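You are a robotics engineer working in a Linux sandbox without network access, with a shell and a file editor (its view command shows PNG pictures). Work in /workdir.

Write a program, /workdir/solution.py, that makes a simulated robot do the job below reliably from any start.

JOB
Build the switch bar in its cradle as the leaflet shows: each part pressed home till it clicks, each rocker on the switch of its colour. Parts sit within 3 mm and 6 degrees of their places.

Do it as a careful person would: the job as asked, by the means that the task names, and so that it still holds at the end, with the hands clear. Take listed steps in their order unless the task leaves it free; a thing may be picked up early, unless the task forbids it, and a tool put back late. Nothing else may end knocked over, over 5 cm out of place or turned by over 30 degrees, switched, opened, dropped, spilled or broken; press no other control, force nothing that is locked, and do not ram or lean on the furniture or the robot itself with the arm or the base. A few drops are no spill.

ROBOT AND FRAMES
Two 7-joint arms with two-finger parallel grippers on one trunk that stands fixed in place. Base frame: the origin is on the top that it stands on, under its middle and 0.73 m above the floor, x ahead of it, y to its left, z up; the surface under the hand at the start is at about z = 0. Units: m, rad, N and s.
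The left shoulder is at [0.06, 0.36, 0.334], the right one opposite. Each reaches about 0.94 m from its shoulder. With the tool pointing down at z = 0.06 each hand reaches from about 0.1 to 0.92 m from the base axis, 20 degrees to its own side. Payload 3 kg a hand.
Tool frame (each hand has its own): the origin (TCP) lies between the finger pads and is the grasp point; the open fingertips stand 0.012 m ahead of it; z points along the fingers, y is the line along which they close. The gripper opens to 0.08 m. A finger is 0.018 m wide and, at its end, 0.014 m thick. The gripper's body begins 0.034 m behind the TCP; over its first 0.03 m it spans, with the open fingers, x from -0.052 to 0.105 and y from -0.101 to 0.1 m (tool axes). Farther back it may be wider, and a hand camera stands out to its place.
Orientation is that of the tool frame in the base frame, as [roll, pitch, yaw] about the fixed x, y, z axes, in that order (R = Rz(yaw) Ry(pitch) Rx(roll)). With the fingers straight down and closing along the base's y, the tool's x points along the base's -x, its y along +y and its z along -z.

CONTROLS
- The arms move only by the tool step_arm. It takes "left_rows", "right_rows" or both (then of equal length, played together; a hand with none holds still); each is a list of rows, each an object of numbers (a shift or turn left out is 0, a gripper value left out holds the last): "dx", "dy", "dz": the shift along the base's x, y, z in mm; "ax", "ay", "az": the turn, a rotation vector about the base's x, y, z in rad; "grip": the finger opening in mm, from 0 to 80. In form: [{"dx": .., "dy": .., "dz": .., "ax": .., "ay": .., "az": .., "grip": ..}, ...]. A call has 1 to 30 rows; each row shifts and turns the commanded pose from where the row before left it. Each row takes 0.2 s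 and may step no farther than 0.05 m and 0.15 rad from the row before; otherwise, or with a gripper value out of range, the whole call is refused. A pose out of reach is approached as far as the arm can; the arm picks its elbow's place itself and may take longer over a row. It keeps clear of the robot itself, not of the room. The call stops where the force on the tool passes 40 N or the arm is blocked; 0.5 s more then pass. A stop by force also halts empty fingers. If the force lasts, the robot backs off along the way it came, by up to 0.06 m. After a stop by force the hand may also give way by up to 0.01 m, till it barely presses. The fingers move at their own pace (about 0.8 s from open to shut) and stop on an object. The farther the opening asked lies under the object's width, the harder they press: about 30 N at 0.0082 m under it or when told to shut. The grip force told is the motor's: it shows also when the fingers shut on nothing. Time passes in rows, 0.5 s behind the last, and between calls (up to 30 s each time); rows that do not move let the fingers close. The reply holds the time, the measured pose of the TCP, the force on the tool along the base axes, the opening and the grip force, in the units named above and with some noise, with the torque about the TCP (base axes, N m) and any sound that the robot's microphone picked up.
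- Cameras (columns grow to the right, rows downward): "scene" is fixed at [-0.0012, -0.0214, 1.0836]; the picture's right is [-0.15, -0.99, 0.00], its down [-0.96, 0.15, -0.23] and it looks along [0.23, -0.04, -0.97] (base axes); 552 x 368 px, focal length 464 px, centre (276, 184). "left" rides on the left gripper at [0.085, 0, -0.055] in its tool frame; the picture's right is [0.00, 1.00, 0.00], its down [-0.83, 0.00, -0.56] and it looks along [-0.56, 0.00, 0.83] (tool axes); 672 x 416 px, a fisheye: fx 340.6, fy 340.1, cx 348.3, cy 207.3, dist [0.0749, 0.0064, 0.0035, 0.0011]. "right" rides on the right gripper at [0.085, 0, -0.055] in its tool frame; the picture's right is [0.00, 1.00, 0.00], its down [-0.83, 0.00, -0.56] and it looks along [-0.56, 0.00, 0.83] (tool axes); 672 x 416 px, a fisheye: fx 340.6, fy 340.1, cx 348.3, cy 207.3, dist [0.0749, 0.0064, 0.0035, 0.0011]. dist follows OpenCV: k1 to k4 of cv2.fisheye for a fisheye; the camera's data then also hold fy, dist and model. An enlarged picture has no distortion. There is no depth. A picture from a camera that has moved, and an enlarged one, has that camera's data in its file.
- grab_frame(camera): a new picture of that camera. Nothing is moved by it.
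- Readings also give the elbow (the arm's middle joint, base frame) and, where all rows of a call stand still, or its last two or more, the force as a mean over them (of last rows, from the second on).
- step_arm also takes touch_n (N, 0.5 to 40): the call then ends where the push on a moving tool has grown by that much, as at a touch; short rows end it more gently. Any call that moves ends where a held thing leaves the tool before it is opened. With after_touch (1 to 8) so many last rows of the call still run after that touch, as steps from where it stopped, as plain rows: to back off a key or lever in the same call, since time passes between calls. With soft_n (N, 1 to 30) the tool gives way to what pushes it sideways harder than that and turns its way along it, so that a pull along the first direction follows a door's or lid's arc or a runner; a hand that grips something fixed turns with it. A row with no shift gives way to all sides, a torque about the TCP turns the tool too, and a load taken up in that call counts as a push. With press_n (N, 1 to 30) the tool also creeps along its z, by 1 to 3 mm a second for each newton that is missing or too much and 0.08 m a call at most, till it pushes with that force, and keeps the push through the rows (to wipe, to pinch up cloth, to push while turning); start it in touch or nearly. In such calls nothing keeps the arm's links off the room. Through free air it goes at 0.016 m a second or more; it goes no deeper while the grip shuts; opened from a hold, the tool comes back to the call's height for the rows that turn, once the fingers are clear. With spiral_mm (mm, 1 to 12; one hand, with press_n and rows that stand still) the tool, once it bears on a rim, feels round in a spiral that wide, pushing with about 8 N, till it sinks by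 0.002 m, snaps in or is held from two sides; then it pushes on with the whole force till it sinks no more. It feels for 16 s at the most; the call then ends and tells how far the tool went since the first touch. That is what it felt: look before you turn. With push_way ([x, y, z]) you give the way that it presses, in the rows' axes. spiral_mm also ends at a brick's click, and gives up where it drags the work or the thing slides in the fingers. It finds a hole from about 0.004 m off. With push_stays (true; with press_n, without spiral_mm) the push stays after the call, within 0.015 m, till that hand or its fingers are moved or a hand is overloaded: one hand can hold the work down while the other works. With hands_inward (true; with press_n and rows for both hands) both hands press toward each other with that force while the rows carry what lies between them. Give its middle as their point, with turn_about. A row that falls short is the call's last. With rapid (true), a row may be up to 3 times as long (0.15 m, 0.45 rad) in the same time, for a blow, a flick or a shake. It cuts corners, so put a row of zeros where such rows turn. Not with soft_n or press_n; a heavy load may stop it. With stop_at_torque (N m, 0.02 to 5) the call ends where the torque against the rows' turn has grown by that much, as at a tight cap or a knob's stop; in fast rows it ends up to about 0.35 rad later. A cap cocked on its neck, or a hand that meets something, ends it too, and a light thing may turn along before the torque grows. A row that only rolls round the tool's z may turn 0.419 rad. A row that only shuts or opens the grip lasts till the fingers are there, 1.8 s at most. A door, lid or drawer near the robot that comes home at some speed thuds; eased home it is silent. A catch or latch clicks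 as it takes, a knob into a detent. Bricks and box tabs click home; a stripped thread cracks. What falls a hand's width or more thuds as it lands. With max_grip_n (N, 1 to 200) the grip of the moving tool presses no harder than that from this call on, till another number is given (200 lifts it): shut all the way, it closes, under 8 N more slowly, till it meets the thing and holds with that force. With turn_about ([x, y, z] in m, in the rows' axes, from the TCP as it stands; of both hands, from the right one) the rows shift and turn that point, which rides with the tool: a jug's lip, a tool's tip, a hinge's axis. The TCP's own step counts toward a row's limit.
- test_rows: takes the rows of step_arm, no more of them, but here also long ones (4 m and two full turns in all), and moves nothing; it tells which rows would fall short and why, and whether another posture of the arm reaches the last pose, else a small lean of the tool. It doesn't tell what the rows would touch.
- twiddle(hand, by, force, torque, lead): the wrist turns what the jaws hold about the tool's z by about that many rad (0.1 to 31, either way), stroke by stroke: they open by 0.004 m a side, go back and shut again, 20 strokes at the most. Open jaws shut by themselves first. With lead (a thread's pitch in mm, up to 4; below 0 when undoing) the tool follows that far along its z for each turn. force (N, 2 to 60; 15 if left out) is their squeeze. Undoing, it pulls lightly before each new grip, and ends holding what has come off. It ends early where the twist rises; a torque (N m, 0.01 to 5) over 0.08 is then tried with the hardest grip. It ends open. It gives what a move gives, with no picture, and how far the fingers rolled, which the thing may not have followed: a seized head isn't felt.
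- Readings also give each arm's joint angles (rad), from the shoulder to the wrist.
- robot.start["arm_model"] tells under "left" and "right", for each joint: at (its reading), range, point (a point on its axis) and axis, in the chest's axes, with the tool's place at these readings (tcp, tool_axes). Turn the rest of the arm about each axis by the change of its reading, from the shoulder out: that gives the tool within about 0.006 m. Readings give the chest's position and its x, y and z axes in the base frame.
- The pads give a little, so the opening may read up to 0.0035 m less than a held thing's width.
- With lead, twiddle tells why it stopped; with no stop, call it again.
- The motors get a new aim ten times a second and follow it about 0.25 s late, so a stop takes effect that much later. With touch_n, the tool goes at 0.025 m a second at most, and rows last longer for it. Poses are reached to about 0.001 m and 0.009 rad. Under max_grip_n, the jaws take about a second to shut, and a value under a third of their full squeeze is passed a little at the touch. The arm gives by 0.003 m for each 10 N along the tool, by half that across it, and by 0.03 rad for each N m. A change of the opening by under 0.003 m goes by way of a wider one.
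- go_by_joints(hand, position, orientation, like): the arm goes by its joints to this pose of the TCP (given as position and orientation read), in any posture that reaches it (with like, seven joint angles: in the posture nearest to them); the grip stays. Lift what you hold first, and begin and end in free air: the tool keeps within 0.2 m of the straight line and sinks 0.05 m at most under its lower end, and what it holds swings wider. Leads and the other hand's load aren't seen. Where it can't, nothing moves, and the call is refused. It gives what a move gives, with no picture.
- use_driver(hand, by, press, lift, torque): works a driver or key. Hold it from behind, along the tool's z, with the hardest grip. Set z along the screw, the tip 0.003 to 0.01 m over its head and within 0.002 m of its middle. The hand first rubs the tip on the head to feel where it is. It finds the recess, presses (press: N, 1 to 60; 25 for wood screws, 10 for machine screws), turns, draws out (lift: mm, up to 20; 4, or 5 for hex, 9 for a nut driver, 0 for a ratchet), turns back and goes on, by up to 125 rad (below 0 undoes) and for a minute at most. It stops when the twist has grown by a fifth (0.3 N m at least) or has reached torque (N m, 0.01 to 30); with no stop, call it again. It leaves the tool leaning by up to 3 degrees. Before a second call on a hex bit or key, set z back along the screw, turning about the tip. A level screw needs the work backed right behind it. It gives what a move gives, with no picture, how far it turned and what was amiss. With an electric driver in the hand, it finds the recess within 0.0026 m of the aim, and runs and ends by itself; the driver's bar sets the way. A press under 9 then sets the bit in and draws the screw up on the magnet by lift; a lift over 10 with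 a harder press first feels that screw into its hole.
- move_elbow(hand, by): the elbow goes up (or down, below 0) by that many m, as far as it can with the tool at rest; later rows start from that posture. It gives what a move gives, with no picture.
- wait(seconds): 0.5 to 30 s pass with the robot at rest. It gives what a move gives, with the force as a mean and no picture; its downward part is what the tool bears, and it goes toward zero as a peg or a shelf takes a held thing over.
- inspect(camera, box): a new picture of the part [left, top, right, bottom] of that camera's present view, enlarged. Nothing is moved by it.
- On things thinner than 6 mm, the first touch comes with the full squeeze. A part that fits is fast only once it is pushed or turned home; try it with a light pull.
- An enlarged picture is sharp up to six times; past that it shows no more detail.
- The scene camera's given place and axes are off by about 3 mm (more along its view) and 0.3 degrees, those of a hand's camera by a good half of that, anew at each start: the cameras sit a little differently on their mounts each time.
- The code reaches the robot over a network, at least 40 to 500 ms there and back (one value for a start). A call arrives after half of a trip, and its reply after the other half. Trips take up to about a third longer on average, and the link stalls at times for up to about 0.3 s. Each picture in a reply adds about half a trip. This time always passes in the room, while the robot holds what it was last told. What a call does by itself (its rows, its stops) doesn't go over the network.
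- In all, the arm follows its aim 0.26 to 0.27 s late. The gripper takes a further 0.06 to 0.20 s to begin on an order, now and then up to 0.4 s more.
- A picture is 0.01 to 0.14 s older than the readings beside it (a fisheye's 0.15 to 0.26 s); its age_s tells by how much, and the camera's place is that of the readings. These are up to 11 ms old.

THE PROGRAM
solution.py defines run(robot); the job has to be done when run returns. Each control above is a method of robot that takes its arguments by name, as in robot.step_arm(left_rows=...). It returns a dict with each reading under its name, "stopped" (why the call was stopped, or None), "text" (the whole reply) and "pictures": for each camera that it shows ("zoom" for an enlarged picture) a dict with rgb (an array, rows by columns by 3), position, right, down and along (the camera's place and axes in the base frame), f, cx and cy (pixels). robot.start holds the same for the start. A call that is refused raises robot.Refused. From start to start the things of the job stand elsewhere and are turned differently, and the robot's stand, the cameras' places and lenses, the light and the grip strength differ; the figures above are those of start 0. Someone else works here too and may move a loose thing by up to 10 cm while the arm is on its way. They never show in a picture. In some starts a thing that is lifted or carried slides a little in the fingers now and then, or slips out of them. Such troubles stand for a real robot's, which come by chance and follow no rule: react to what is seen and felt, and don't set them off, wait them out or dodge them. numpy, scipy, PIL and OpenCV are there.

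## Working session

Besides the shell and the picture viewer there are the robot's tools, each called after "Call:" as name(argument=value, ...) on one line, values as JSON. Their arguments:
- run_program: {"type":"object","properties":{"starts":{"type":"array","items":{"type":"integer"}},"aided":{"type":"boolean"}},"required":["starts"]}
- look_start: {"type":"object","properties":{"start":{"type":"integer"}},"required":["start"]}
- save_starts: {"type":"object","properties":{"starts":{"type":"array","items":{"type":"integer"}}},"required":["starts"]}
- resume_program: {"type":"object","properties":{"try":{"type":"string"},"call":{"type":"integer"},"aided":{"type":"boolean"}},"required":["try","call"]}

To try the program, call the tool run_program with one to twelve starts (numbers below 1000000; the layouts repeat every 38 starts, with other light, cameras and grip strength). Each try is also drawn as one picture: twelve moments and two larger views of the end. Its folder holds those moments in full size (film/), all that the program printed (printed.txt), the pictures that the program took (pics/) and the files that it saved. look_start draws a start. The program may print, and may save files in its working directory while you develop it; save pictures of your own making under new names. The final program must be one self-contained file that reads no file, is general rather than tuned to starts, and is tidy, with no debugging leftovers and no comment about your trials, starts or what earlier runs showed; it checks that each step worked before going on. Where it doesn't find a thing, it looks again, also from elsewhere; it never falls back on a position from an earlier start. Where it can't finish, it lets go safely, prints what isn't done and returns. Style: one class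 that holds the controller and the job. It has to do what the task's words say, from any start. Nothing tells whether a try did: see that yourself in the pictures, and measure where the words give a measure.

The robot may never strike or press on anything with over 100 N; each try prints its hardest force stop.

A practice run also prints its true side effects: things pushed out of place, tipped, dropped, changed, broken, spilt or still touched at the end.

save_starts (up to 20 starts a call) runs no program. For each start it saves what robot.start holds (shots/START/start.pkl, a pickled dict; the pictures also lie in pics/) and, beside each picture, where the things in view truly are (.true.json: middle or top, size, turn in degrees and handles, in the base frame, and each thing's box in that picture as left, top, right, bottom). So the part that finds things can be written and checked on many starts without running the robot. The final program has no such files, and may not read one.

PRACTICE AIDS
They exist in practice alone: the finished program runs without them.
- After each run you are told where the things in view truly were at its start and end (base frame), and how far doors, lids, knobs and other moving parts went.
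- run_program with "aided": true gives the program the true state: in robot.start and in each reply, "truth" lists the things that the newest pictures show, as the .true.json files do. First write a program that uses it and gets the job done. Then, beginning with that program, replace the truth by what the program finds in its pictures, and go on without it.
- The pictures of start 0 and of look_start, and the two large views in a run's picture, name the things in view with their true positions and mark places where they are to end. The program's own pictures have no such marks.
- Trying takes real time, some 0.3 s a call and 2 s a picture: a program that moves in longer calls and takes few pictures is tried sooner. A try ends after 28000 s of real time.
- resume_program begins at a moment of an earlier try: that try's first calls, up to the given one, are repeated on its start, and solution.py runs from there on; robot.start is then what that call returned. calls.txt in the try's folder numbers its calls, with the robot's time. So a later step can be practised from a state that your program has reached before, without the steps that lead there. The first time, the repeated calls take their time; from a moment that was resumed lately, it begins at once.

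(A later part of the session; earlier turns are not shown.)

Call:
run_program(starts=[64,65,66,67,68,69,70,71,72,73,74,75], aided=true)

```text
start 64: the program ran to its end; ended at 33 s after 18 calls; force stops 0; side effects: none; picture: runs/012_start64/film.png
truly, at the start (base frame, m): grey back box middle [0.397, 0.048, 0.013], turned -99.0 degrees; red terminal strip middle [0.24, -0.146, 0.008], turned -111.0 degrees; blue terminal strip middle [0.107, -0.038, 0.008], turned -86.0 degrees; black grid middle [0.493, 0.135, 0.015], turned -89.0 degrees; black pilot module middle [0.317, 0.202, 0.014], turned -116.0 degrees; red switch module middle [0.218, 0.107, 0.013], turned 31.0 degrees; blue switch module middle [0.501, 0.304, 0.013], turned 62.0 degrees; grey dimmer module middle [0.378, -0.15, 0.014], turned -48.0 degrees; white outlet module middle [0.383, 0.188, 0.011], turned -9.0 degrees; white outlet module middle [0.147, 0.092, 0.011], turned 139.0 degrees; white face plate middle [0.498, -0.085, 0.015], turned -89.0 degrees; orange lens middle [0.252, -0.216, 0.007], turned 147.0 degrees; red rocker middle [0.189, -0.149, 0.006], turned -177.0 degrees; blue rocker middle [0.407, -0.212, 0.006], turned 167.0 degrees; cream dimmer knob middle [0.403, -0.097, 0.008], turned -41.0 degrees; switch bar leaflet middle [0.646, 0.055, 0.133], turned -90.0 degrees
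truly, at the end (base frame, m): grey back box middle [0.397, 0.048, 0.013], turned -99.0 degrees; red terminal strip middle [0.24, -0.146, 0.008], turned -111.0 degrees; blue terminal strip middle [0.107, -0.038, 0.008], turned -86.0 degrees; black grid middle [0.493, 0.135, 0.015], turned -89.0 degrees; black pilot module middle [0.317, 0.202, 0.014], turned -116.0 degrees; red switch module middle [0.218, 0.107, 0.013], turned 31.0 degrees; blue switch module middle [0.501, 0.304, 0.013], turned 62.0 degrees; grey dimmer module middle [0.378, -0.15, 0.014], turned -48.0 degrees; white outlet module middle [0.383, 0.188, 0.011], turned -9.0 degrees; white outlet module middle [0.147, 0.092, 0.011], turned 139.0 degrees; white face plate middle [0.498, -0.085, 0.015], turned -89.0 degrees; orange lens middle [0.252, -0.216, 0.007], turned 147.0 degrees; red rocker middle [0.189, -0.149, 0.006], turned -177.0 degrees; blue rocker middle [0.407, -0.212, 0.006], turned 167.0 degrees; cream dimmer knob middle [0.403, -0.097, 0.008], turned -41.0 degrees; black skirt ring middle [0.405, 0.415, 0.014], turned -90.0 degrees

start 65: the program ran to its end; ended at 31 s after 18 calls; force stops 0; side effects: none; picture: runs/012_start65/film.png
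truly, at the start (base frame, m): grey back box middle [0.336, -0.03, 0.013], turned -95.0 degrees; red terminal strip middle [0.376, -0.186, 0.008], turned -76.0 degrees; blue terminal strip middle [0.052, -0.154, 0.008], turned 73.0 degrees; black grid middle [0.44, 0.15, 0.015], turned -90.0 degrees; black pilot module middle [0.354, 0.184, 0.014], turned -54.0 degrees; red switch module middle [0.176, 0.082, 0.013], turned 107.0 degrees; blue switch module middle [0.137, 0.186, 0.013], turned -119.0 degrees; grey dimmer module middle [0.456, 0.294, 0.014], turned 112.0 degrees; white outlet module middle [0.358, 0.267, 0.011], turned 68.0 degrees; white outlet module middle [0.097, 0.077, 0.011], turned -47.0 degrees; white face plate middle [0.44, -0.07, 0.015], turned -90.0 degrees; orange lens middle [0.121, -0.081, 0.007], turned 98.0 degrees; red rocker middle [0.269, -0.267, 0.006], turned 22.0 degrees; blue rocker middle [0.367, -0.268, 0.006], turned -38.0 degrees; cream dimmer knob middle [0.297, -0.187, 0.008], turned 66.0 degrees; switch bar leaflet middle [0.596, 0.035, 0.133], turned -90.0 degrees
truly, at the end (base frame, m): grey back box middle [0.336, -0.03, 0.013], turned -95.0 degrees; red terminal strip middle [0.376, -0.186, 0.008], turned -76.0 degrees; blue terminal strip middle [0.052, -0.154, 0.008], turned 73.0 degrees; black grid middle [0.44, 0.15, 0.015], turned -90.0 degrees; black pilot module middle [0.354, 0.184, 0.014], turned -54.0 degrees; red switch module middle [0.176, 0.082, 0.013], turned 107.0 degrees; blue switch module middle [0.137, 0.186, 0.013], turned -119.0 degrees; grey dimmer module middle [0.456, 0.294, 0.014], turned 112.0 degrees; white outlet module middle [0.358, 0.267, 0.011], turned 68.0 degrees; white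 outlet module middle [0.097, 0.077, 0.011], turned -47.0 degrees; white face plate middle [0.44, -0.07, 0.015], turned -90.0 degrees; orange lens middle [0.121, -0.081, 0.007], turned 98.0 degrees; red rocker middle [0.269, -0.267, 0.006], turned 22.0 degrees; blue rocker middle [0.367, -0.268, 0.006], turned -38.0 degrees; cream dimmer knob middle [0.297, -0.187, 0.008], turned 66.0 degrees; red fuse middle [0.37, 0.475, 0.014], turned -90.0 degrees

start 66: the program ran to its end; ended at 32 s after 18 calls; force stops 0; side effects: none; picture: runs/012_start66/film.png
truly, at the start (base frame, m): grey back box middle [0.394, -0.025, 0.013], turned 94.0 degrees; red terminal strip middle [0.249, -0.178, 0.008], turned 10.0 degrees; blue terminal strip middle [0.432, -0.416, 0.008], turned -43.0 degrees; black grid middle [0.481, 0.039, 0.015], turned -91.0 degrees; black pilot module middle [0.281, 0.134, 0.014], turned 69.0 degrees; blue switch module middle [0.378, 0.181, 0.013], turned 59.0 degrees; grey dimmer module middle [0.202, 0.02, 0.014], turned -73.0 degrees; white outlet module middle [0.488, 0.166, 0.011], turned -91.0 degrees; white outlet module middle [0.174, -0.07, 0.011], turned -71.0 degrees; white face plate middle [0.479, -0.181, 0.015], turned -91.0 degrees; orange lens middle [0.215, -0.13, 0.007], turned 73.0 degrees; red rocker middle [0.232, 0.077, 0.006], turned 86.0 degrees; blue rocker middle [0.147, -0.213, 0.006], turned 159.0 degrees; cream dimmer knob middle [0.123, -0.094, 0.008], turned 106.0 degrees; switch bar leaflet middle [0.64, -0.053, 0.133], turned -91.0 degrees; brass lamp shell middle [0.405, 0.245, 0.013], turned -90.0 degrees
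truly, at the end (base frame, m): grey back box middle [0.394, -0.025, 0.013], turned 94.0 degrees; red terminal strip middle [0.249, -0.178, 0.008], turned 10.0 degrees; blue terminal strip middle [0.432, -0.416, 0.008], turned -43.0 degrees; black grid middle [0.481, 0.039, 0.015], turned -91.0 degrees; black pilot module middle [0.281, 0.134, 0.014], turned 69.0 degrees; red switch module middle [0.193, 0.204, 0.013], turned -135.0 degrees; blue switch module middle [0.378, 0.181, 0.013], turned 59.0 degrees; grey dimmer module middle [0.202, 0.02, 0.014], turned -73.0 degrees; white outlet module middle [0.488, 0.166, 0.011], turned -91.0 degrees; white outlet module middle [0.174, -0.07, 0.011], turned -71.0 degrees; white face plate middle [0.479, -0.181, 0.015], turned -91.0 degrees; orange lens middle [0.215, -0.13, 0.007], turned 73.0 degrees; red rocker middle [0.232, 0.077, 0.006], turned 86.0 degrees; blue rocker middle [0.147, -0.213, 0.006], turned 159.0 degrees; cream dimmer knob middle [0.123, -0.094, 0.008], turned 106.0 degrees; yellow bulb middle [0.435, 0.56, 0.041], turned -90.0 degrees

start 67: the program ran to its end; ended at 31 s after 18 calls; force stops 0; side effects: none; picture: runs/012_start67/film.png
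truly, at the start (base frame, m): grey back box middle [0.136, -0.117, 0.013], turned 95.0 degrees; red terminal strip middle [0.397, -0.214, 0.008], turned 37.0 degrees; blue terminal strip middle [0.518, -0.342, 0.008], turned -78.0 degrees; black grid middle [0.49, 0.031, 0.015], turned -89.0 degrees; black pilot module middle [0.203, 0.008, 0.014], turned -124.0 degrees; red switch module middle [0.377, 0.03, 0.013], turned 177.0 degrees; blue switch module middle [0.247, 0.136, 0.013], turned 105.0 degrees; grey dimmer module middle [0.327, 0.069, 0.014], turned 98.0 degrees; white outlet module middle [0.373, -0.071, 0.011], turned -136.0 degrees; white outlet module middle [0.231, -0.115, 0.011], turned -154.0 degrees; white face plate middle [0.496, -0.188, 0.015], turned -89.0 degrees; orange lens middle [0.456, -0.38, 0.007], turned -104.0 degrees; red rocker middle [0.384, -0.138, 0.006], turned 137.0 degrees; blue rocker middle [0.337, -0.275, 0.006], turned 108.0 degrees; cream dimmer knob middle [0.351, -0.35, 0.008], turned 179.0 degrees; switch bar leaflet middle [0.647, -0.123, 0.133], turned -90.0 degrees
truly, at the end (base frame, m): grey back box middle [0.136, -0.117, 0.013], turned 95.0 degrees; red terminal strip middle [0.397, -0.214, 0.008], turned 37.0 degrees; blue terminal strip middle [0.518, -0.342, 0.008], turned -78.0 degrees; black grid middle [0.49, 0.031, 0.015], turned -89.0 degrees; black pilot module middle [0.203, 0.008, 0.014], turned -124.0 degrees; red switch module middle [0.377, 0.03, 0.013], turned 177.0 degrees; blue switch module middle [0.247, 0.136, 0.013], turned 105.0 degrees; grey dimmer module middle [0.327, 0.069, 0.014], turned 98.0 degrees; white outlet module middle [0.373, -0.071, 0.011], turned -136.0 degrees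; white outlet module middle [0.231, -0.115, 0.011], turned -154.0 degrees; white face plate middle [0.496, -0.188, 0.015], turned -89.0 degrees; orange lens middle [0.456, -0.38, 0.007], turned -104.0 degrees; red rocker middle [0.384, -0.138, 0.006], turned 137.0 degrees; blue rocker middle [0.337, -0.275, 0.006], turned 108.0 degrees; cream dimmer knob middle [0.351, -0.35, 0.008], turned 179.0 degrees; yellow bulb middle [0.435, 0.51, 0.041], turned -90.0 degrees

start 68: the program ran to its end; ended at 31 s after 18 calls; force stops 0; side effects: none; picture: runs/012_start68/film.png
truly, at the start (base frame, m): grey back box middle [0.392, -0.105, 0.013], turned -94.0 degrees; blue terminal strip middle [0.432, -0.366, 0.008], turned -126.0 degrees; black grid middle [0.488, 0.021, 0.015], turned -91.0 degrees; black pilot module middle [0.207, -0.102, 0.014], turned -13.0 degrees; red switch module middle [0.297, 0.141, 0.013], turned -159.0 degrees; blue switch module middle [0.141, 0.008, 0.013], turned 79.0 degrees; grey dimmer module middle [0.169, 0.214, 0.014], turned 51.0 degrees; white outlet module middle [0.355, 0.07, 0.011], turned -90.0 degrees; white outlet module middle [0.206, -0.186, 0.011], turned -97.0 degrees; white face plate middle [0.486, -0.199, 0.015], turned -91.0 degrees; orange lens middle [0.385, -0.258, 0.007], turned -48.0 degrees; red rocker middle [0.295, -0.324, 0.006], turned 110.0 degrees; blue rocker middle [0.367, -0.407, 0.006], turned 151.0 degrees; cream dimmer knob middle [0.202, -0.296, 0.008], turned 87.0 degrees; switch bar leaflet middle [0.636, -0.11, 0.133], turned -90.0 degrees; frame rest middle [0.487, -0.089, 0.005], turned -91.0 degrees
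truly, at the end (base frame, m): grey back box middle [0.392, -0.105, 0.013], turned -94.0 degrees; red terminal strip middle [0.117, -0.181, 0.008], turned -115.0 degrees; blue terminal strip middle [0.432, -0.366, 0.008], turned -126.0 degrees; black grid middle [0.488, 0.021, 0.015], turned -91.0 degrees; black pilot module middle [0.207, -0.102, 0.014], turned -13.0 degrees; red switch module middle [0.297, 0.141, 0.013], turned -159.0 degrees; blue switch module middle [0.141, 0.008, 0.013], turned 79.0 degrees; grey dimmer module middle [0.169, 0.214, 0.014], turned 51.0 degrees; white outlet module middle [0.355, 0.07, 0.011], turned -90.0 degrees; white outlet module middle [0.206, -0.186, 0.011], turned -97.0 degrees; white face plate middle [0.486, -0.199, 0.015], turned -91.0 degrees; orange lens middle [0.385, -0.258, 0.007], turned -48.0 degrees; red rocker middle [0.295, -0.324, 0.006], turned 110.0 degrees; blue rocker middle [0.367, -0.407, 0.006], turned 151.0 degrees; cream dimmer knob middle [0.202, -0.296, 0.008], turned 87.0 degrees; yellow bulb middle [0.435, 0.51, 0.041], turned -90.0 degrees

start 69: the program ran to its end; ended at 32 s after 18 calls; force stops 0; side effects: none; picture: runs/012_start69/film.png
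truly, at the start (base frame, m): grey back box middle [0.4, -0.11, 0.013], turned -90.0 degrees; red terminal strip middle [0.263, -0.391, 0.008], turned 146.0 degrees; blue terminal strip middle [0.247, -0.28, 0.008], turned -118.0 degrees; black grid middle [0.49, 0.0, 0.015], turned -90.0 degrees; black pilot module middle [0.21, -0.109, 0.014], turned 114.0 degrees; red switch module middle [0.415, 0.066, 0.013], turned 115.0 degrees; blue switch module middle [0.191, 0.042, 0.013], turned -102.0 degrees; grey dimmer module middle [0.175, -0.032, 0.014], turned -127.0 degrees; white outlet module middle [0.343, 0.059, 0.011], turned -176.0 degrees; white outlet module middle [0.186, 0.213, 0.011], turned 81.0 degrees; white face plate middle [0.49, -0.22, 0.015], turned -90.0 degrees; orange lens middle [0.387, -0.305, 0.007], turned -170.0 degrees; red rocker middle [0.348, -0.304, 0.006], turned 170.0 degrees; blue rocker middle [0.383, -0.257, 0.006], turned -94.0 degrees; cream dimmer knob middle [0.25, 0.034, 0.008], turned 68.0 degrees; switch bar leaflet middle [0.644, -0.093, 0.133], turned -91.0 degrees
truly, at the end (base frame, m): grey back box middle [0.4, -0.11, 0.013], turned -90.0 degrees; red terminal strip middle [0.263, -0.391, 0.008], turned 146.0 degrees; blue terminal strip middle [0.247, -0.28, 0.008], turned -118.0 degrees; black grid middle [0.49, 0.0, 0.015], turned -90.0 degrees; black pilot module middle [0.21, -0.109, 0.014], turned 114.0 degrees; red switch module middle [0.415, 0.066, 0.013], turned 115.0 degrees; blue switch module middle [0.191, 0.042, 0.013], turned -102.0 degrees; grey dimmer module middle [0.175, -0.032, 0.014], turned -127.0 degrees; white outlet module middle [0.343, 0.059, 0.011], turned -176.0 degrees;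 white outlet module middle [0.186, 0.213, 0.011], turned 81.0 degrees; white face plate middle [0.49, -0.22, 0.015], turned -90.0 degrees; orange lens middle [0.387, -0.305, 0.007], turned -170.0 degrees; red rocker middle [0.348, -0.304, 0.006], turned 170.0 degrees; blue rocker middle [0.383, -0.257, 0.006], turned -94.0 degrees; cream dimmer knob middle [0.25, 0.034, 0.008], turned 68.0 degrees; yellow bulb middle [0.435, 0.51, 0.041], turned -90.0 degrees

start 70: the program ran to its end; ended at 29 s after 18 calls; force stops 0; side effects: none; picture: runs/012_start70/film.png
truly, at the start (base frame, m): grey back box middle [0.401, -0.052, 0.013], turned -88.0 degrees; red terminal strip middle [0.193, 0.014, 0.008], turned -54.0 degrees; blue terminal strip middle [0.23, -0.29, 0.008], turned -167.0 degrees; black grid middle [0.49, 0.1, 0.015], turned -90.0 degrees; black pilot module middle [0.101, 0.131, 0.014], turned -59.0 degrees; red switch module middle [0.237, 0.231, 0.013], turned -16.0 degrees; blue switch module middle [0.502, 0.274, 0.013], turned 2.0 degrees; grey dimmer module middle [0.387, 0.099, 0.014], turned 58.0 degrees; white outlet module middle [0.328, 0.159, 0.011], turned 87.0 degrees; white outlet module middle [0.252, 0.122, 0.011], turned -90.0 degrees; white face plate middle [0.49, -0.12, 0.015], turned -90.0 degrees; orange lens middle [0.155, -0.112, 0.007], turned -67.0 degrees; red rocker middle [0.318, -0.234, 0.006], turned 61.0 degrees; blue rocker middle [0.396, -0.293, 0.006], turned 133.0 degrees; cream dimmer knob middle [0.34, -0.163, 0.008], turned -45.0 degrees; switch bar leaflet middle [0.636, -0.01, 0.133], turned -90.0 degrees
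truly, at the end (base frame, m): grey back box middle [0.401, -0.052, 0.013], turned -88.0 degrees; red terminal strip middle [0.193, 0.014, 0.008], turned -54.0 degrees; blue terminal strip middle [0.23, -0.29, 0.008], turned -167.0 degrees; black grid middle [0.49, 0.1, 0.015], turned -90.0 degrees; black pilot module middle [0.101, 0.131, 0.014], turned -59.0 degrees; red switch module middle [0.237, 0.231, 0.013], turned -16.0 degrees; blue switch module middle [0.502, 0.274, 0.013], turned 2.0 degrees; grey dimmer module middle [0.387, 0.099, 0.014], turned 58.0 degrees; white outlet module middle [0.328, 0.159, 0.011], turned 87.0 degrees; white outlet module middle [0.252, 0.122, 0.011], turned -90.0 degrees; white face plate middle [0.49, -0.12, 0.015], turned -90.0 degrees; orange lens middle [0.155, -0.112, 0.007], turned -67.0 degrees; red rocker middle [0.318, -0.234, 0.006], turned 61.0 degrees; blue rocker middle [0.396, -0.293, 0.006], turned 133.0 degrees; cream dimmer knob middle [0.34, -0.163, 0.008], turned -45.0 degrees; blue fuse middle [0.42, 0.475, 0.014], turned -90.0 degrees

start 71: the program ran to its end; ended at 30 s after 18 calls; force stops 0; side effects: none; picture: runs/012_start71/film.png
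truly, at the start (base frame, m): grey back box middle [0.102, -0.179, 0.013], turned 161.0 degrees; red terminal strip middle [0.22, -0.003, 0.008], turned -94.0 degrees; blue terminal strip middle [0.349, 0.008, 0.008], turned -99.0 degrees; black grid middle [0.485, 0.036, 0.015], turned -92.0 degrees; black pilot module middle [0.212, 0.074, 0.014], turned -128.0 degrees; red switch module middle [0.412, 0.017, 0.013], turned 16.0 degrees; blue switch module middle [0.275, 0.141, 0.013], turned -173.0 degrees; grey dimmer module middle [0.33, 0.1, 0.014], turned 33.0 degrees; white outlet module middle [0.396, 0.139, 0.011], turned -32.0 degrees; white outlet module middle [0.513, 0.238, 0.011], turned 22.0 degrees; white face plate middle [0.479, -0.184, 0.015], turned -92.0 degrees; orange lens middle [0.376, -0.369, 0.007], turned -111.0 degrees; red rocker middle [0.379, -0.098, 0.006], turned 10.0 degrees; blue rocker middle [0.309, -0.372, 0.006], turned 94.0 degrees; cream dimmer knob middle [0.259, -0.213, 0.008], turned -42.0 degrees; switch bar leaflet middle [0.642, -0.035, 0.133], turned -90.0 degrees
truly, at the end (base frame, m): grey back box middle [0.102, -0.179, 0.013], turned 161.0 degrees; red terminal strip middle [0.22, -0.003, 0.008], turned -94.0 degrees; blue terminal strip middle [0.349, 0.008, 0.008], turned -99.0 degrees; black grid middle [0.485, 0.036, 0.015], turned -92.0 degrees; black pilot module middle [0.212, 0.074, 0.014], turned -128.0 degrees; red switch module middle [0.412, 0.017, 0.013], turned 16.0 degrees; blue switch module middle [0.275, 0.141, 0.013], turned -173.0 degrees; grey dimmer module middle [0.33, 0.1, 0.014], turned 33.0 degrees; white outlet module middle [0.396, 0.139, 0.011], turned -32.0 degrees; white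 outlet module middle [0.513, 0.238, 0.011], turned 22.0 degrees; white face plate middle [0.479, -0.184, 0.015], turned -92.0 degrees; orange lens middle [0.376, -0.369, 0.007], turned -111.0 degrees; red rocker middle [0.379, -0.098, 0.006], turned 10.0 degrees; blue rocker middle [0.309, -0.372, 0.006], turned 94.0 degrees; cream dimmer knob middle [0.259, -0.213, 0.008], turned -42.0 degrees; yellow bulb middle [0.435, 0.56, 0.041], turned -90.0 degrees

start 72: the program ran to its end; ended at 30 s after 18 calls; force stops 0; side effects: none; picture: runs/012_start72/film.png
truly, at the start (base frame, m): grey back box middle [0.402, -0.015, 0.013], turned -91.0 degrees; red terminal strip middle [0.183, -0.118, 0.008], turned 96.0 degrees; blue terminal strip middle [0.375, -0.253, 0.008], turned -103.0 degrees; black grid middle [0.49, 0.1, 0.015], turned -90.0 degrees; black pilot module middle [0.277, 0.171, 0.014], turned 91.0 degrees; red switch module middle [0.112, 0.094, 0.013], turned 81.0 degrees; blue switch module middle [0.358, 0.175, 0.013], turned -54.0 degrees; grey dimmer module middle [0.211, 0.056, 0.014], turned -138.0 degrees; white outlet module middle [0.389, 0.225, 0.011], turned -85.0 degrees; white outlet module middle [0.342, -0.185, 0.011], turned -131.0 degrees; white face plate middle [0.49, -0.12, 0.015], turned -90.0 degrees; orange lens middle [0.407, -0.32, 0.007], turned 25.0 degrees; red rocker middle [0.172, -0.218, 0.006], turned -82.0 degrees; blue rocker middle [0.177, -0.011, 0.006], turned 18.0 degrees; cream dimmer knob middle [0.265, -0.271, 0.008], turned -64.0 degrees; brass lamp shell middle [0.405, 0.295, 0.013], turned -90.0 degrees
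truly, at the end (base frame, m): grey back box middle [0.402, -0.015, 0.013], turned -91.0 degrees; red terminal strip middle [0.183, -0.118, 0.008], turned 96.0 degrees; blue terminal strip middle [0.375, -0.253, 0.008], turned -103.0 degrees; black grid middle [0.49, 0.1, 0.015], turned -90.0 degrees; black pilot module middle [0.277, 0.171, 0.014], turned 91.0 degrees; red switch module middle [0.112, 0.094, 0.013], turned 81.0 degrees; blue switch module middle [0.358, 0.175, 0.013], turned -54.0 degrees; grey dimmer module middle [0.211, 0.056, 0.014], turned -138.0 degrees; white outlet module middle [0.389, 0.225, 0.011], turned -85.0 degrees; white outlet module middle [0.342, -0.185, 0.011], turned -131.0 degrees; white face plate middle [0.49, -0.12, 0.015], turned -90.0 degrees; orange lens middle [0.407, -0.32, 0.007], turned 25.0 degrees; red rocker middle [0.172, -0.218, 0.006], turned -82.0 degrees; blue rocker middle [0.177, -0.011, 0.006], turned 18.0 degrees; cream dimmer knob middle [0.265, -0.271, 0.008], turned -64.0 degrees; blue fuse middle [0.42, 0.475, 0.014], turned -90.0 degrees

start 73: the program ran to its end; ended at 30 s after 18 calls; force stops 0; side effects: none; picture: runs/012_start73/film.png
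truly, at the start (base frame, m): grey back box middle [0.39, -0.099, 0.013], turned -100.0 degrees; red terminal strip middle [0.302, -0.225, 0.008], turned -140.0 degrees; blue terminal strip middle [0.205, -0.053, 0.008], turned 175.0 degrees; black grid middle [0.483, 0.077, 0.015], turned -90.0 degrees; black pilot module middle [0.168, 0.279, 0.014], turned 67.0 degrees; red switch module middle [0.38, 0.146, 0.013], turned 156.0 degrees; blue switch module middle [0.152, -0.01, 0.013], turned -176.0 degrees; grey dimmer module middle [0.268, 0.221, 0.014], turned 88.0 degrees; white outlet module middle [0.235, 0.058, 0.011], turned 143.0 degrees; white outlet module middle [0.22, 0.138, 0.011], turned 66.0 degrees; white face plate middle [0.481, -0.143, 0.015], turned -90.0 degrees; orange lens middle [0.357, -0.276, 0.007], turned 103.0 degrees; red rocker middle [0.353, -0.33, 0.006], turned 62.0 degrees; blue rocker middle [0.2, -0.173, 0.006], turned -7.0 degrees; cream dimmer knob middle [0.202, -0.11, 0.008], turned -161.0 degrees; switch bar leaflet middle [0.636, -0.01, 0.133], turned -90.0 degrees
truly, at the end (base frame, m): grey back box middle [0.39, -0.099, 0.013], turned -100.0 degrees; red terminal strip middle [0.302, -0.225, 0.008], turned -140.0 degrees; blue terminal strip middle [0.205, -0.053, 0.008], turned 175.0 degrees; black grid middle [0.483, 0.077, 0.015], turned -90.0 degrees; black pilot module middle [0.168, 0.279, 0.014], turned 67.0 degrees; red switch module middle [0.38, 0.146, 0.013], turned 156.0 degrees; blue switch module middle [0.152, -0.01, 0.013], turned -176.0 degrees; grey dimmer module middle [0.268, 0.221, 0.014], turned 88.0 degrees; white outlet module middle [0.235, 0.058, 0.011], turned 143.0 degrees; white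 outlet module middle [0.22, 0.138, 0.011], turned 66.0 degrees; white face plate middle [0.481, -0.143, 0.015], turned -90.0 degrees; orange lens middle [0.357, -0.276, 0.007], turned 103.0 degrees; red rocker middle [0.353, -0.33, 0.006], turned 62.0 degrees; blue rocker middle [0.2, -0.173, 0.006], turned -7.0 degrees; cream dimmer knob middle [0.202, -0.11, 0.008], turned -161.0 degrees; blue fuse middle [0.42, 0.475, 0.014], turned -90.0 degrees

start 74: the program ran to its end; ended at 36 s after 18 calls; force stops 0; side effects: none; picture: runs/012_start74/film.png
truly, at the start (base frame, m): grey back box middle [0.35, 0.13, 0.013], turned 92.0 degrees; red terminal strip middle [0.229, -0.107, 0.008], turned -79.0 degrees; blue terminal strip middle [0.349, -0.017, 0.008], turned 25.0 degrees; black grid middle [0.44, 0.2, 0.015], turned -90.0 degrees; black pilot module middle [0.072, 0.24, 0.014], turned -50.0 degrees; red switch module middle [0.229, 0.312, 0.013], turned -15.0 degrees; blue switch module middle [0.206, 0.244, 0.013], turned -8.0 degrees; grey dimmer module middle [0.153, 0.288, 0.014], turned -84.0 degrees; white outlet module middle [0.541, 0.246, 0.011], turned 12.0 degrees; white outlet module middle [0.123, 0.131, 0.011], turned -169.0 degrees; white face plate middle [0.44, -0.02, 0.015], turned -90.0 degrees; orange lens middle [0.154, 0.028, 0.007], turned -159.0 degrees; red rocker middle [0.276, -0.185, 0.006], turned 142.0 degrees; blue rocker middle [0.073, 0.035, 0.006], turned -65.0 degrees; cream dimmer knob middle [0.367, -0.238, 0.008], turned -166.0 degrees; switch bar leaflet middle [0.594, -0.018, 0.133], turned -91.0 degrees
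truly, at the end (base frame, m): grey back box middle [0.35, 0.13, 0.013], turned 92.0 degrees; red terminal strip middle [0.229, -0.107, 0.008], turned -79.0 degrees; blue terminal strip middle [0.349, -0.017, 0.008], turned 25.0 degrees; black grid middle [0.44, 0.2, 0.015], turned -90.0 degrees; black pilot module middle [0.072, 0.24, 0.014], turned -50.0 degrees; red switch module middle [0.229, 0.312, 0.013], turned -15.0 degrees; blue switch module middle [0.206, 0.244, 0.013], turned -8.0 degrees; grey dimmer module middle [0.153, 0.288, 0.014], turned -84.0 degrees; white outlet module middle [0.541, 0.246, 0.011], turned 12.0 degrees; white outlet module middle [0.123, 0.131, 0.011], turned -169.0 degrees; white face plate middle [0.44, -0.02, 0.015], turned -90.0 degrees; orange lens middle [0.154, 0.028, 0.007], turned -159.0 degrees; red rocker middle [0.276, -0.185, 0.006], turned 142.0 degrees; blue rocker middle [0.073, 0.035, 0.006], turned -65.0 degrees; cream dimmer knob middle [0.367, -0.238, 0.008], turned -166.0 degrees; black skirt ring middle [0.355, 0.465, 0.014], turned -90.0 degrees

start 75: the program ran to its end; ended at 30 s after 18 calls; force stops 0; side effects: none; picture: runs/012_start75/film.png
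truly, at the start (base frame, m): grey back box middle [0.397, -0.02, 0.013], turned -96.0 degrees; red terminal strip middle [0.102, -0.076, 0.008], turned -65.0 degrees; blue terminal strip middle [0.286, 0.176, 0.008], turned 9.0 degrees; black grid middle [0.49, 0.065, 0.015], turned -92.0 degrees; black pilot module middle [0.194, 0.011, 0.014], turned 122.0 degrees; red switch module middle [0.179, 0.204, 0.013], turned 120.0 degrees; blue switch module middle [0.233, -0.086, 0.013], turned -93.0 degrees; grey dimmer module middle [0.117, 0.178, 0.014], turned 119.0 degrees; white outlet module middle [0.143, 0.113, 0.011], turned -107.0 degrees; white outlet module middle [0.457, 0.223, 0.011], turned -117.0 degrees; white face plate middle [0.484, -0.155, 0.015], turned -92.0 degrees; orange lens middle [0.103, -0.172, 0.007], turned 80.0 degrees; red rocker middle [0.361, -0.14, 0.006], turned 76.0 degrees; blue rocker middle [0.141, 0.024, 0.006], turned 142.0 degrees; cream dimmer knob middle [0.148, -0.222, 0.008], turned -74.0 degrees; brass lamp shell middle [0.405, 0.295, 0.013], turned -90.0 degrees
truly, at the end (base frame, m): grey back box middle [0.397, -0.02, 0.013], turned -96.0 degrees; red terminal strip middle [0.102, -0.076, 0.008], turned -65.0 degrees; blue terminal strip middle [0.286, 0.176, 0.008], turned 9.0 degrees; black grid middle [0.49, 0.065, 0.015], turned -92.0 degrees; black pilot module middle [0.194, 0.011, 0.014], turned 122.0 degrees; red switch module middle [0.179, 0.204, 0.013], turned 120.0 degrees; blue switch module middle [0.233, -0.086, 0.013], turned -93.0 degrees; grey dimmer module middle [0.117, 0.178, 0.014], turned 119.0 degrees; white outlet module middle [0.143, 0.113, 0.011], turned -107.0 degrees; white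 outlet module middle [0.457, 0.223, 0.011], turned -117.0 degrees; white face plate middle [0.484, -0.155, 0.015], turned -92.0 degrees; orange lens middle [0.103, -0.172, 0.007], turned 80.0 degrees; red rocker middle [0.361, -0.14, 0.006], turned 76.0 degrees; blue rocker middle [0.141, 0.024, 0.006], turned 142.0 degrees; cream dimmer knob middle [0.148, -0.222, 0.008], turned -74.0 degrees; blue fuse middle [0.42, 0.475, 0.014], turned -90.0 degrees
```

```bash
cd /workdir; ls; cat lib.py; cat ba.py; cat solution.py
```

```text
__pycache__
ba.py
dots.py
lib.py
meas.py
pics
plotlay.py
runs
sheet.py
shots
solution.py
start0
v
import numpy as np, time, cv2, pickle
from scipy.spatial.transform import Rotation as Ro
def Rz(a): return Ro.from_euler('z',a).as_matrix()
def Ry(a): return Ro.from_euler('y',a).as_matrix()
def Rx(a): return Ro.from_euler('x',a).as_matrix()
DOWN=np.diag([-1.,1,-1])
def proj(c,P):
    P=np.atleast_2d(P)-c['position']; A=np.array([c['right'],c['down'],c['along']]); Q=P@A.T
    if c.get('model')=='fisheye':
        r=np.hypot(Q[:,0],Q[:,1]); th=np.arctan2(r,Q[:,2]); k=c['dist']
        d=th*(1+k[0]*th**2+k[1]*th**4+k[2]*th**6+k[3]*th**8)/np.maximum(r,1e-9)
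        return np.c_[c['f']*Q[:,0]*d+c['cx'],c['fy']*Q[:,1]*d+c['cy']]
    return np.c_[c['f']*Q[:,0]/Q[:,2]+c['cx'],c['f']*Q[:,1]/Q[:,2]+c['cy']]
class C:
    def __init__(s,r):
        s.r=r; s.last=r.start; s.mount={}; s.n=0
        s.cmd={h:s.pose(h) for h in('left','right')}
    def pose(s,h): return np.array(s.last[h+'_position']),Ro.from_euler('xyz',s.last[h+'_orientation']).as_matrix()
    def brief(s,h,tag=''):
        r=s.last; known=('left_','right_','chest','time_s','left joints','right joints')
        extra=[l for l in r['text'].split('\n') if not l.startswith(known)]
        print(tag,r['time_s'],h,r[h+'_position'],r[h+'_orientation'],'F',r[h+'_wrist_force'],'T',r[h+'_wrist_torque'],'w',r[h+'_width'],r[h+'_finger_force'],'stop',r['stopped'],extra)
    def rows(s,h,rows,tag='',**k):
        s.last=s.r.step_arm(**{h+'_rows':rows},**k); s.brief(h,tag); return s.last
    def go(s,h,p,R,grip=None,step=35,tag='',**k):
        p0,R0=s.pose(h); d=(np.array(p)-p0)*1000; w=Ro.from_matrix(R@R0.T).as_rotvec()
        n=int(max(1,np.ceil(np.linalg.norm(d)/step),np.ceil(np.linalg.norm(w)/0.12)))
        row=dict(dx=d[0]/n,dy=d[1]/n,dz=d[2]/n,ax=w[0]/n,ay=w[1]/n,az=w[2]/n)
        if grip is not None: row['grip']=grip
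        rows=[row]*n+[{}]
        while rows:
            s.rows(h,rows[:30],tag,**k); rows=rows[30:]
        return s.last
    def cam(s,h):
        p,R=s.pose(h); c=dict(s.r.start['pictures'][h]); c.pop('rgb')
        c['position']=p+R@[.085,0,-.055]; c['right']=R@[0,1,0]; c['down']=R@[-.827,0,-.562]; c['along']=R@[-.562,0,.827]
        return c
    def zoom(s,h,P,rad,name=None):
        c=s.cam(h); u=proj(c,P)[0]; r=max(56,rad/np.linalg.norm(P-c['position'])*c['f'])
        b=[max(0,u[0]-r),max(0,u[1]-r),min(672,u[0]+r),min(416,u[1]+r)]
        rep=s.r.inspect(camera=h,box=[int(round(x)) for x in b]); z=rep['pictures']['zoom']
        if name:
            cv2.imwrite(name+'.png',z['rgb'][:,:,::-1]); pickle.dump(dict({k:v for k,v in z.items() if k!='rgb'},tool=s.pose(h),truth=rep.get('truth')),open(name+'.pkl','wb'))
        return z
    def full(s,h,name):
        rep=s.r.grab_frame(camera=h); z=rep["pictures"][h]
        cv2.imwrite(name+".png",z["rgb"][:,:,::-1]); pickle.dump(dict({k:v for k,v in z.items() if k!="rgb"},tool=s.pose(h),truth=rep.get("truth")),open(name+".pkl","wb"))
    def truth(s):
        t=s.r.grab_frame(camera='scene')['truth']
        return t
import pickle,cv2,numpy as np,glob,sys,os
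from scipy.spatial.transform import Rotation as Ro
from scipy.optimize import least_squares
np.set_printoptions(suppress=True,precision=5,linewidth=200)
def load(n):
    d=pickle.load(open(n+'.pkl','rb')); d['rgb']=cv2.imread(n+'.png')[:,:,::-1].copy(); d['A']=np.array([d['right'],d['down'],d['along']])
    u,_,vt=np.linalg.svd(d['A']); d['A']=u@vt; d['name']=os.path.basename(n); return d
def fix(d,m):
    e=dict(d); e['position']=d['position']+d['A'].T@m[:3]; e['A']=Ro.from_rotvec(m[3:6]).as_matrix()@d['A']
    if len(m)>6: e['f']=d['f']*(1+m[6])
    return e
def proj(d,P):
    Q=(P-d['position'])@d['A'].T; return Q[...,:2]/Q[...,2:]*d['f']+[d['cx']-.5,d['cy']-.5]
def ray(d,u):
    u=np.asarray(u,float); return np.concatenate([(u-[d['cx']-.5,d['cy']-.5])/d['f'],np.ones(u.shape[:-1]+(1,))],-1)@d['A']
def hit(d,u,z):
    r=ray(d,u); return d['position']+r*((z-d['position'][2])/r[...,2:])
def rect(d,c,half,res,z,yaw=0):
    n=(np.array(half)*2/res).astype(int); a,b=np.meshgrid((np.arange(n[0])-n[0]/2+.5)*res,-(np.arange(n[1])-n[1]/2+.5)*res)
    P=np.stack([c[0]+a*np.cos(yaw)-b*np.sin(yaw),c[1]+a*np.sin(yaw)+b*np.cos(yaw),a*0+z],-1); u=proj(d,P).astype(np.float32)
    return cv2.remap(d['rgb'],u[...,0],u[...,1],cv2.INTER_LINEAR),u
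if __name__=='__main__':
    D='runs/006_start0/'
    V=[load(f[:-4]) for f in sorted(glob.glob(D+'*.pkl')) if os.path.basename(f)[:2] in('cr','bx','sw','pi','di','ou') or os.path.basename(f)[:4] in('grid','plat')]
    for d in V[:8]:
        p,R=d['tool']; print(d['name'],R.T@(d['position']-p),R.T@d['along'],R.T@d['right'])
    sift=cv2.SIFT_create(contrastThreshold=0.004); F=[]
    for d in V:
        c=hit(d,[336,336],0); w=np.linalg.norm(hit(d,[0,336],0)-hit(d,[672,336],0))*.7; res=.0003
        im,u=rect(d,c,(min(w,.15),)*2,res,0); g=cv2.cvtColor(im,cv2.COLOR_RGB2GRAY); m=cv2.erode((g>0).astype(np.uint8),np.ones((15,15),np.uint8))
        k,de=sift.detectAndCompute(g,m); pts=np.array([p.pt for p in k],np.float32)
        uu=np.c_[cv2.remap(u[...,0],pts[:,0],pts[:,1],1),cv2.remap(u[...,1],pts[:,0],pts[:,1],1)]
        F.append((uu,de,hit(d,uu,0)))
    M=[]
    for i in range(len(V)):
        for j in range(i):
            if np.linalg.norm(V[i]['position']-V[j]['position'])<.05: continue
            if np.linalg.norm(F[i][2].mean(0)-F[j][2].mean(0))>.15: continue
            mm=[a for a,b in cv2.BFMatcher().knnMatch(F[i][1],F[j][1],k=2) if a.distance<.7*b.distance and np.linalg.norm(F[i][2][a.queryIdx]-F[j][2][a.trainIdx])<.005]
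            if len(mm)>5: M.append((i,j,F[i][0][[a.queryIdx for a in mm]],F[j][0][[a.trainIdx for a in mm]]))
    print(len(M),sum(len(m[2]) for m in M))
    def res(x):
        W=[fix(d,x[:7]) for d in V]
        return np.concatenate([(hit(W[i],a,x[7])-hit(W[j],b,x[7]))[:,:2].ravel() for i,j,a,b in M])*1000
    for mask in ([1,1,1,1,1,1,0,0],[1,1,1,1,1,1,1,0],[1,1,1,1,1,1,0,1]):
        mask=np.array(mask,bool)
        def g(y): x=np.zeros(8);x[mask]=y; return res(x)
        r=least_squares(g,np.zeros(mask.sum()),loss='cauchy',f_scale=.2); print(r.x,np.median(abs(res(np.zeros(8)))),np.median(abs(r.fun)),r.cost)
import sys; sys.path.insert(0,'/workdir')
from lib import *
def run(robot):
    c=C(robot); c.brief=lambda h,tag='': print(tag,c.last['stopped'],[l for l in c.last['text'].split('\n') if 'reach' in l]) if ('reach' in c.last['text'] or c.last['stopped']) else None
    for h,y in (('left',.45),('right',-.45)):
        p,R=c.pose(h); c.go(h,[p[0]-.03,p[1],.36],R); c.go(h,[.4,y,.36],DOWN)
    j=0; allt={}
    for h,spots in (('right',[(.45,-.36),(.17,-.36),(.17,-.05),(.45,-.05)]),('left',[(.45,.24),(.17,.24)])):
        for x,y in spots:
            R=Ry(.5)@DOWN; P=np.array([x,y,0]); cam=np.array([x+.03,y,.42])
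            c.go(h,cam-R@[.085,0,-.055],R,tag=f'{x},{y}')
            rep=robot.inspect(camera=h,box=[182,0,514,332]); z=rep['pictures']['zoom']
            cv2.imwrite(f's{j}.png',z['rgb'][:,:,::-1]); pickle.dump(dict({k:v for k,v in z.items() if k!='rgb'},tool=c.pose(h),truth=rep.get('truth')),open(f's{j}.pkl','wb')); j+=1
        c.go(h,[.4,-.45 if h=='right' else .45,.36],DOWN)
```

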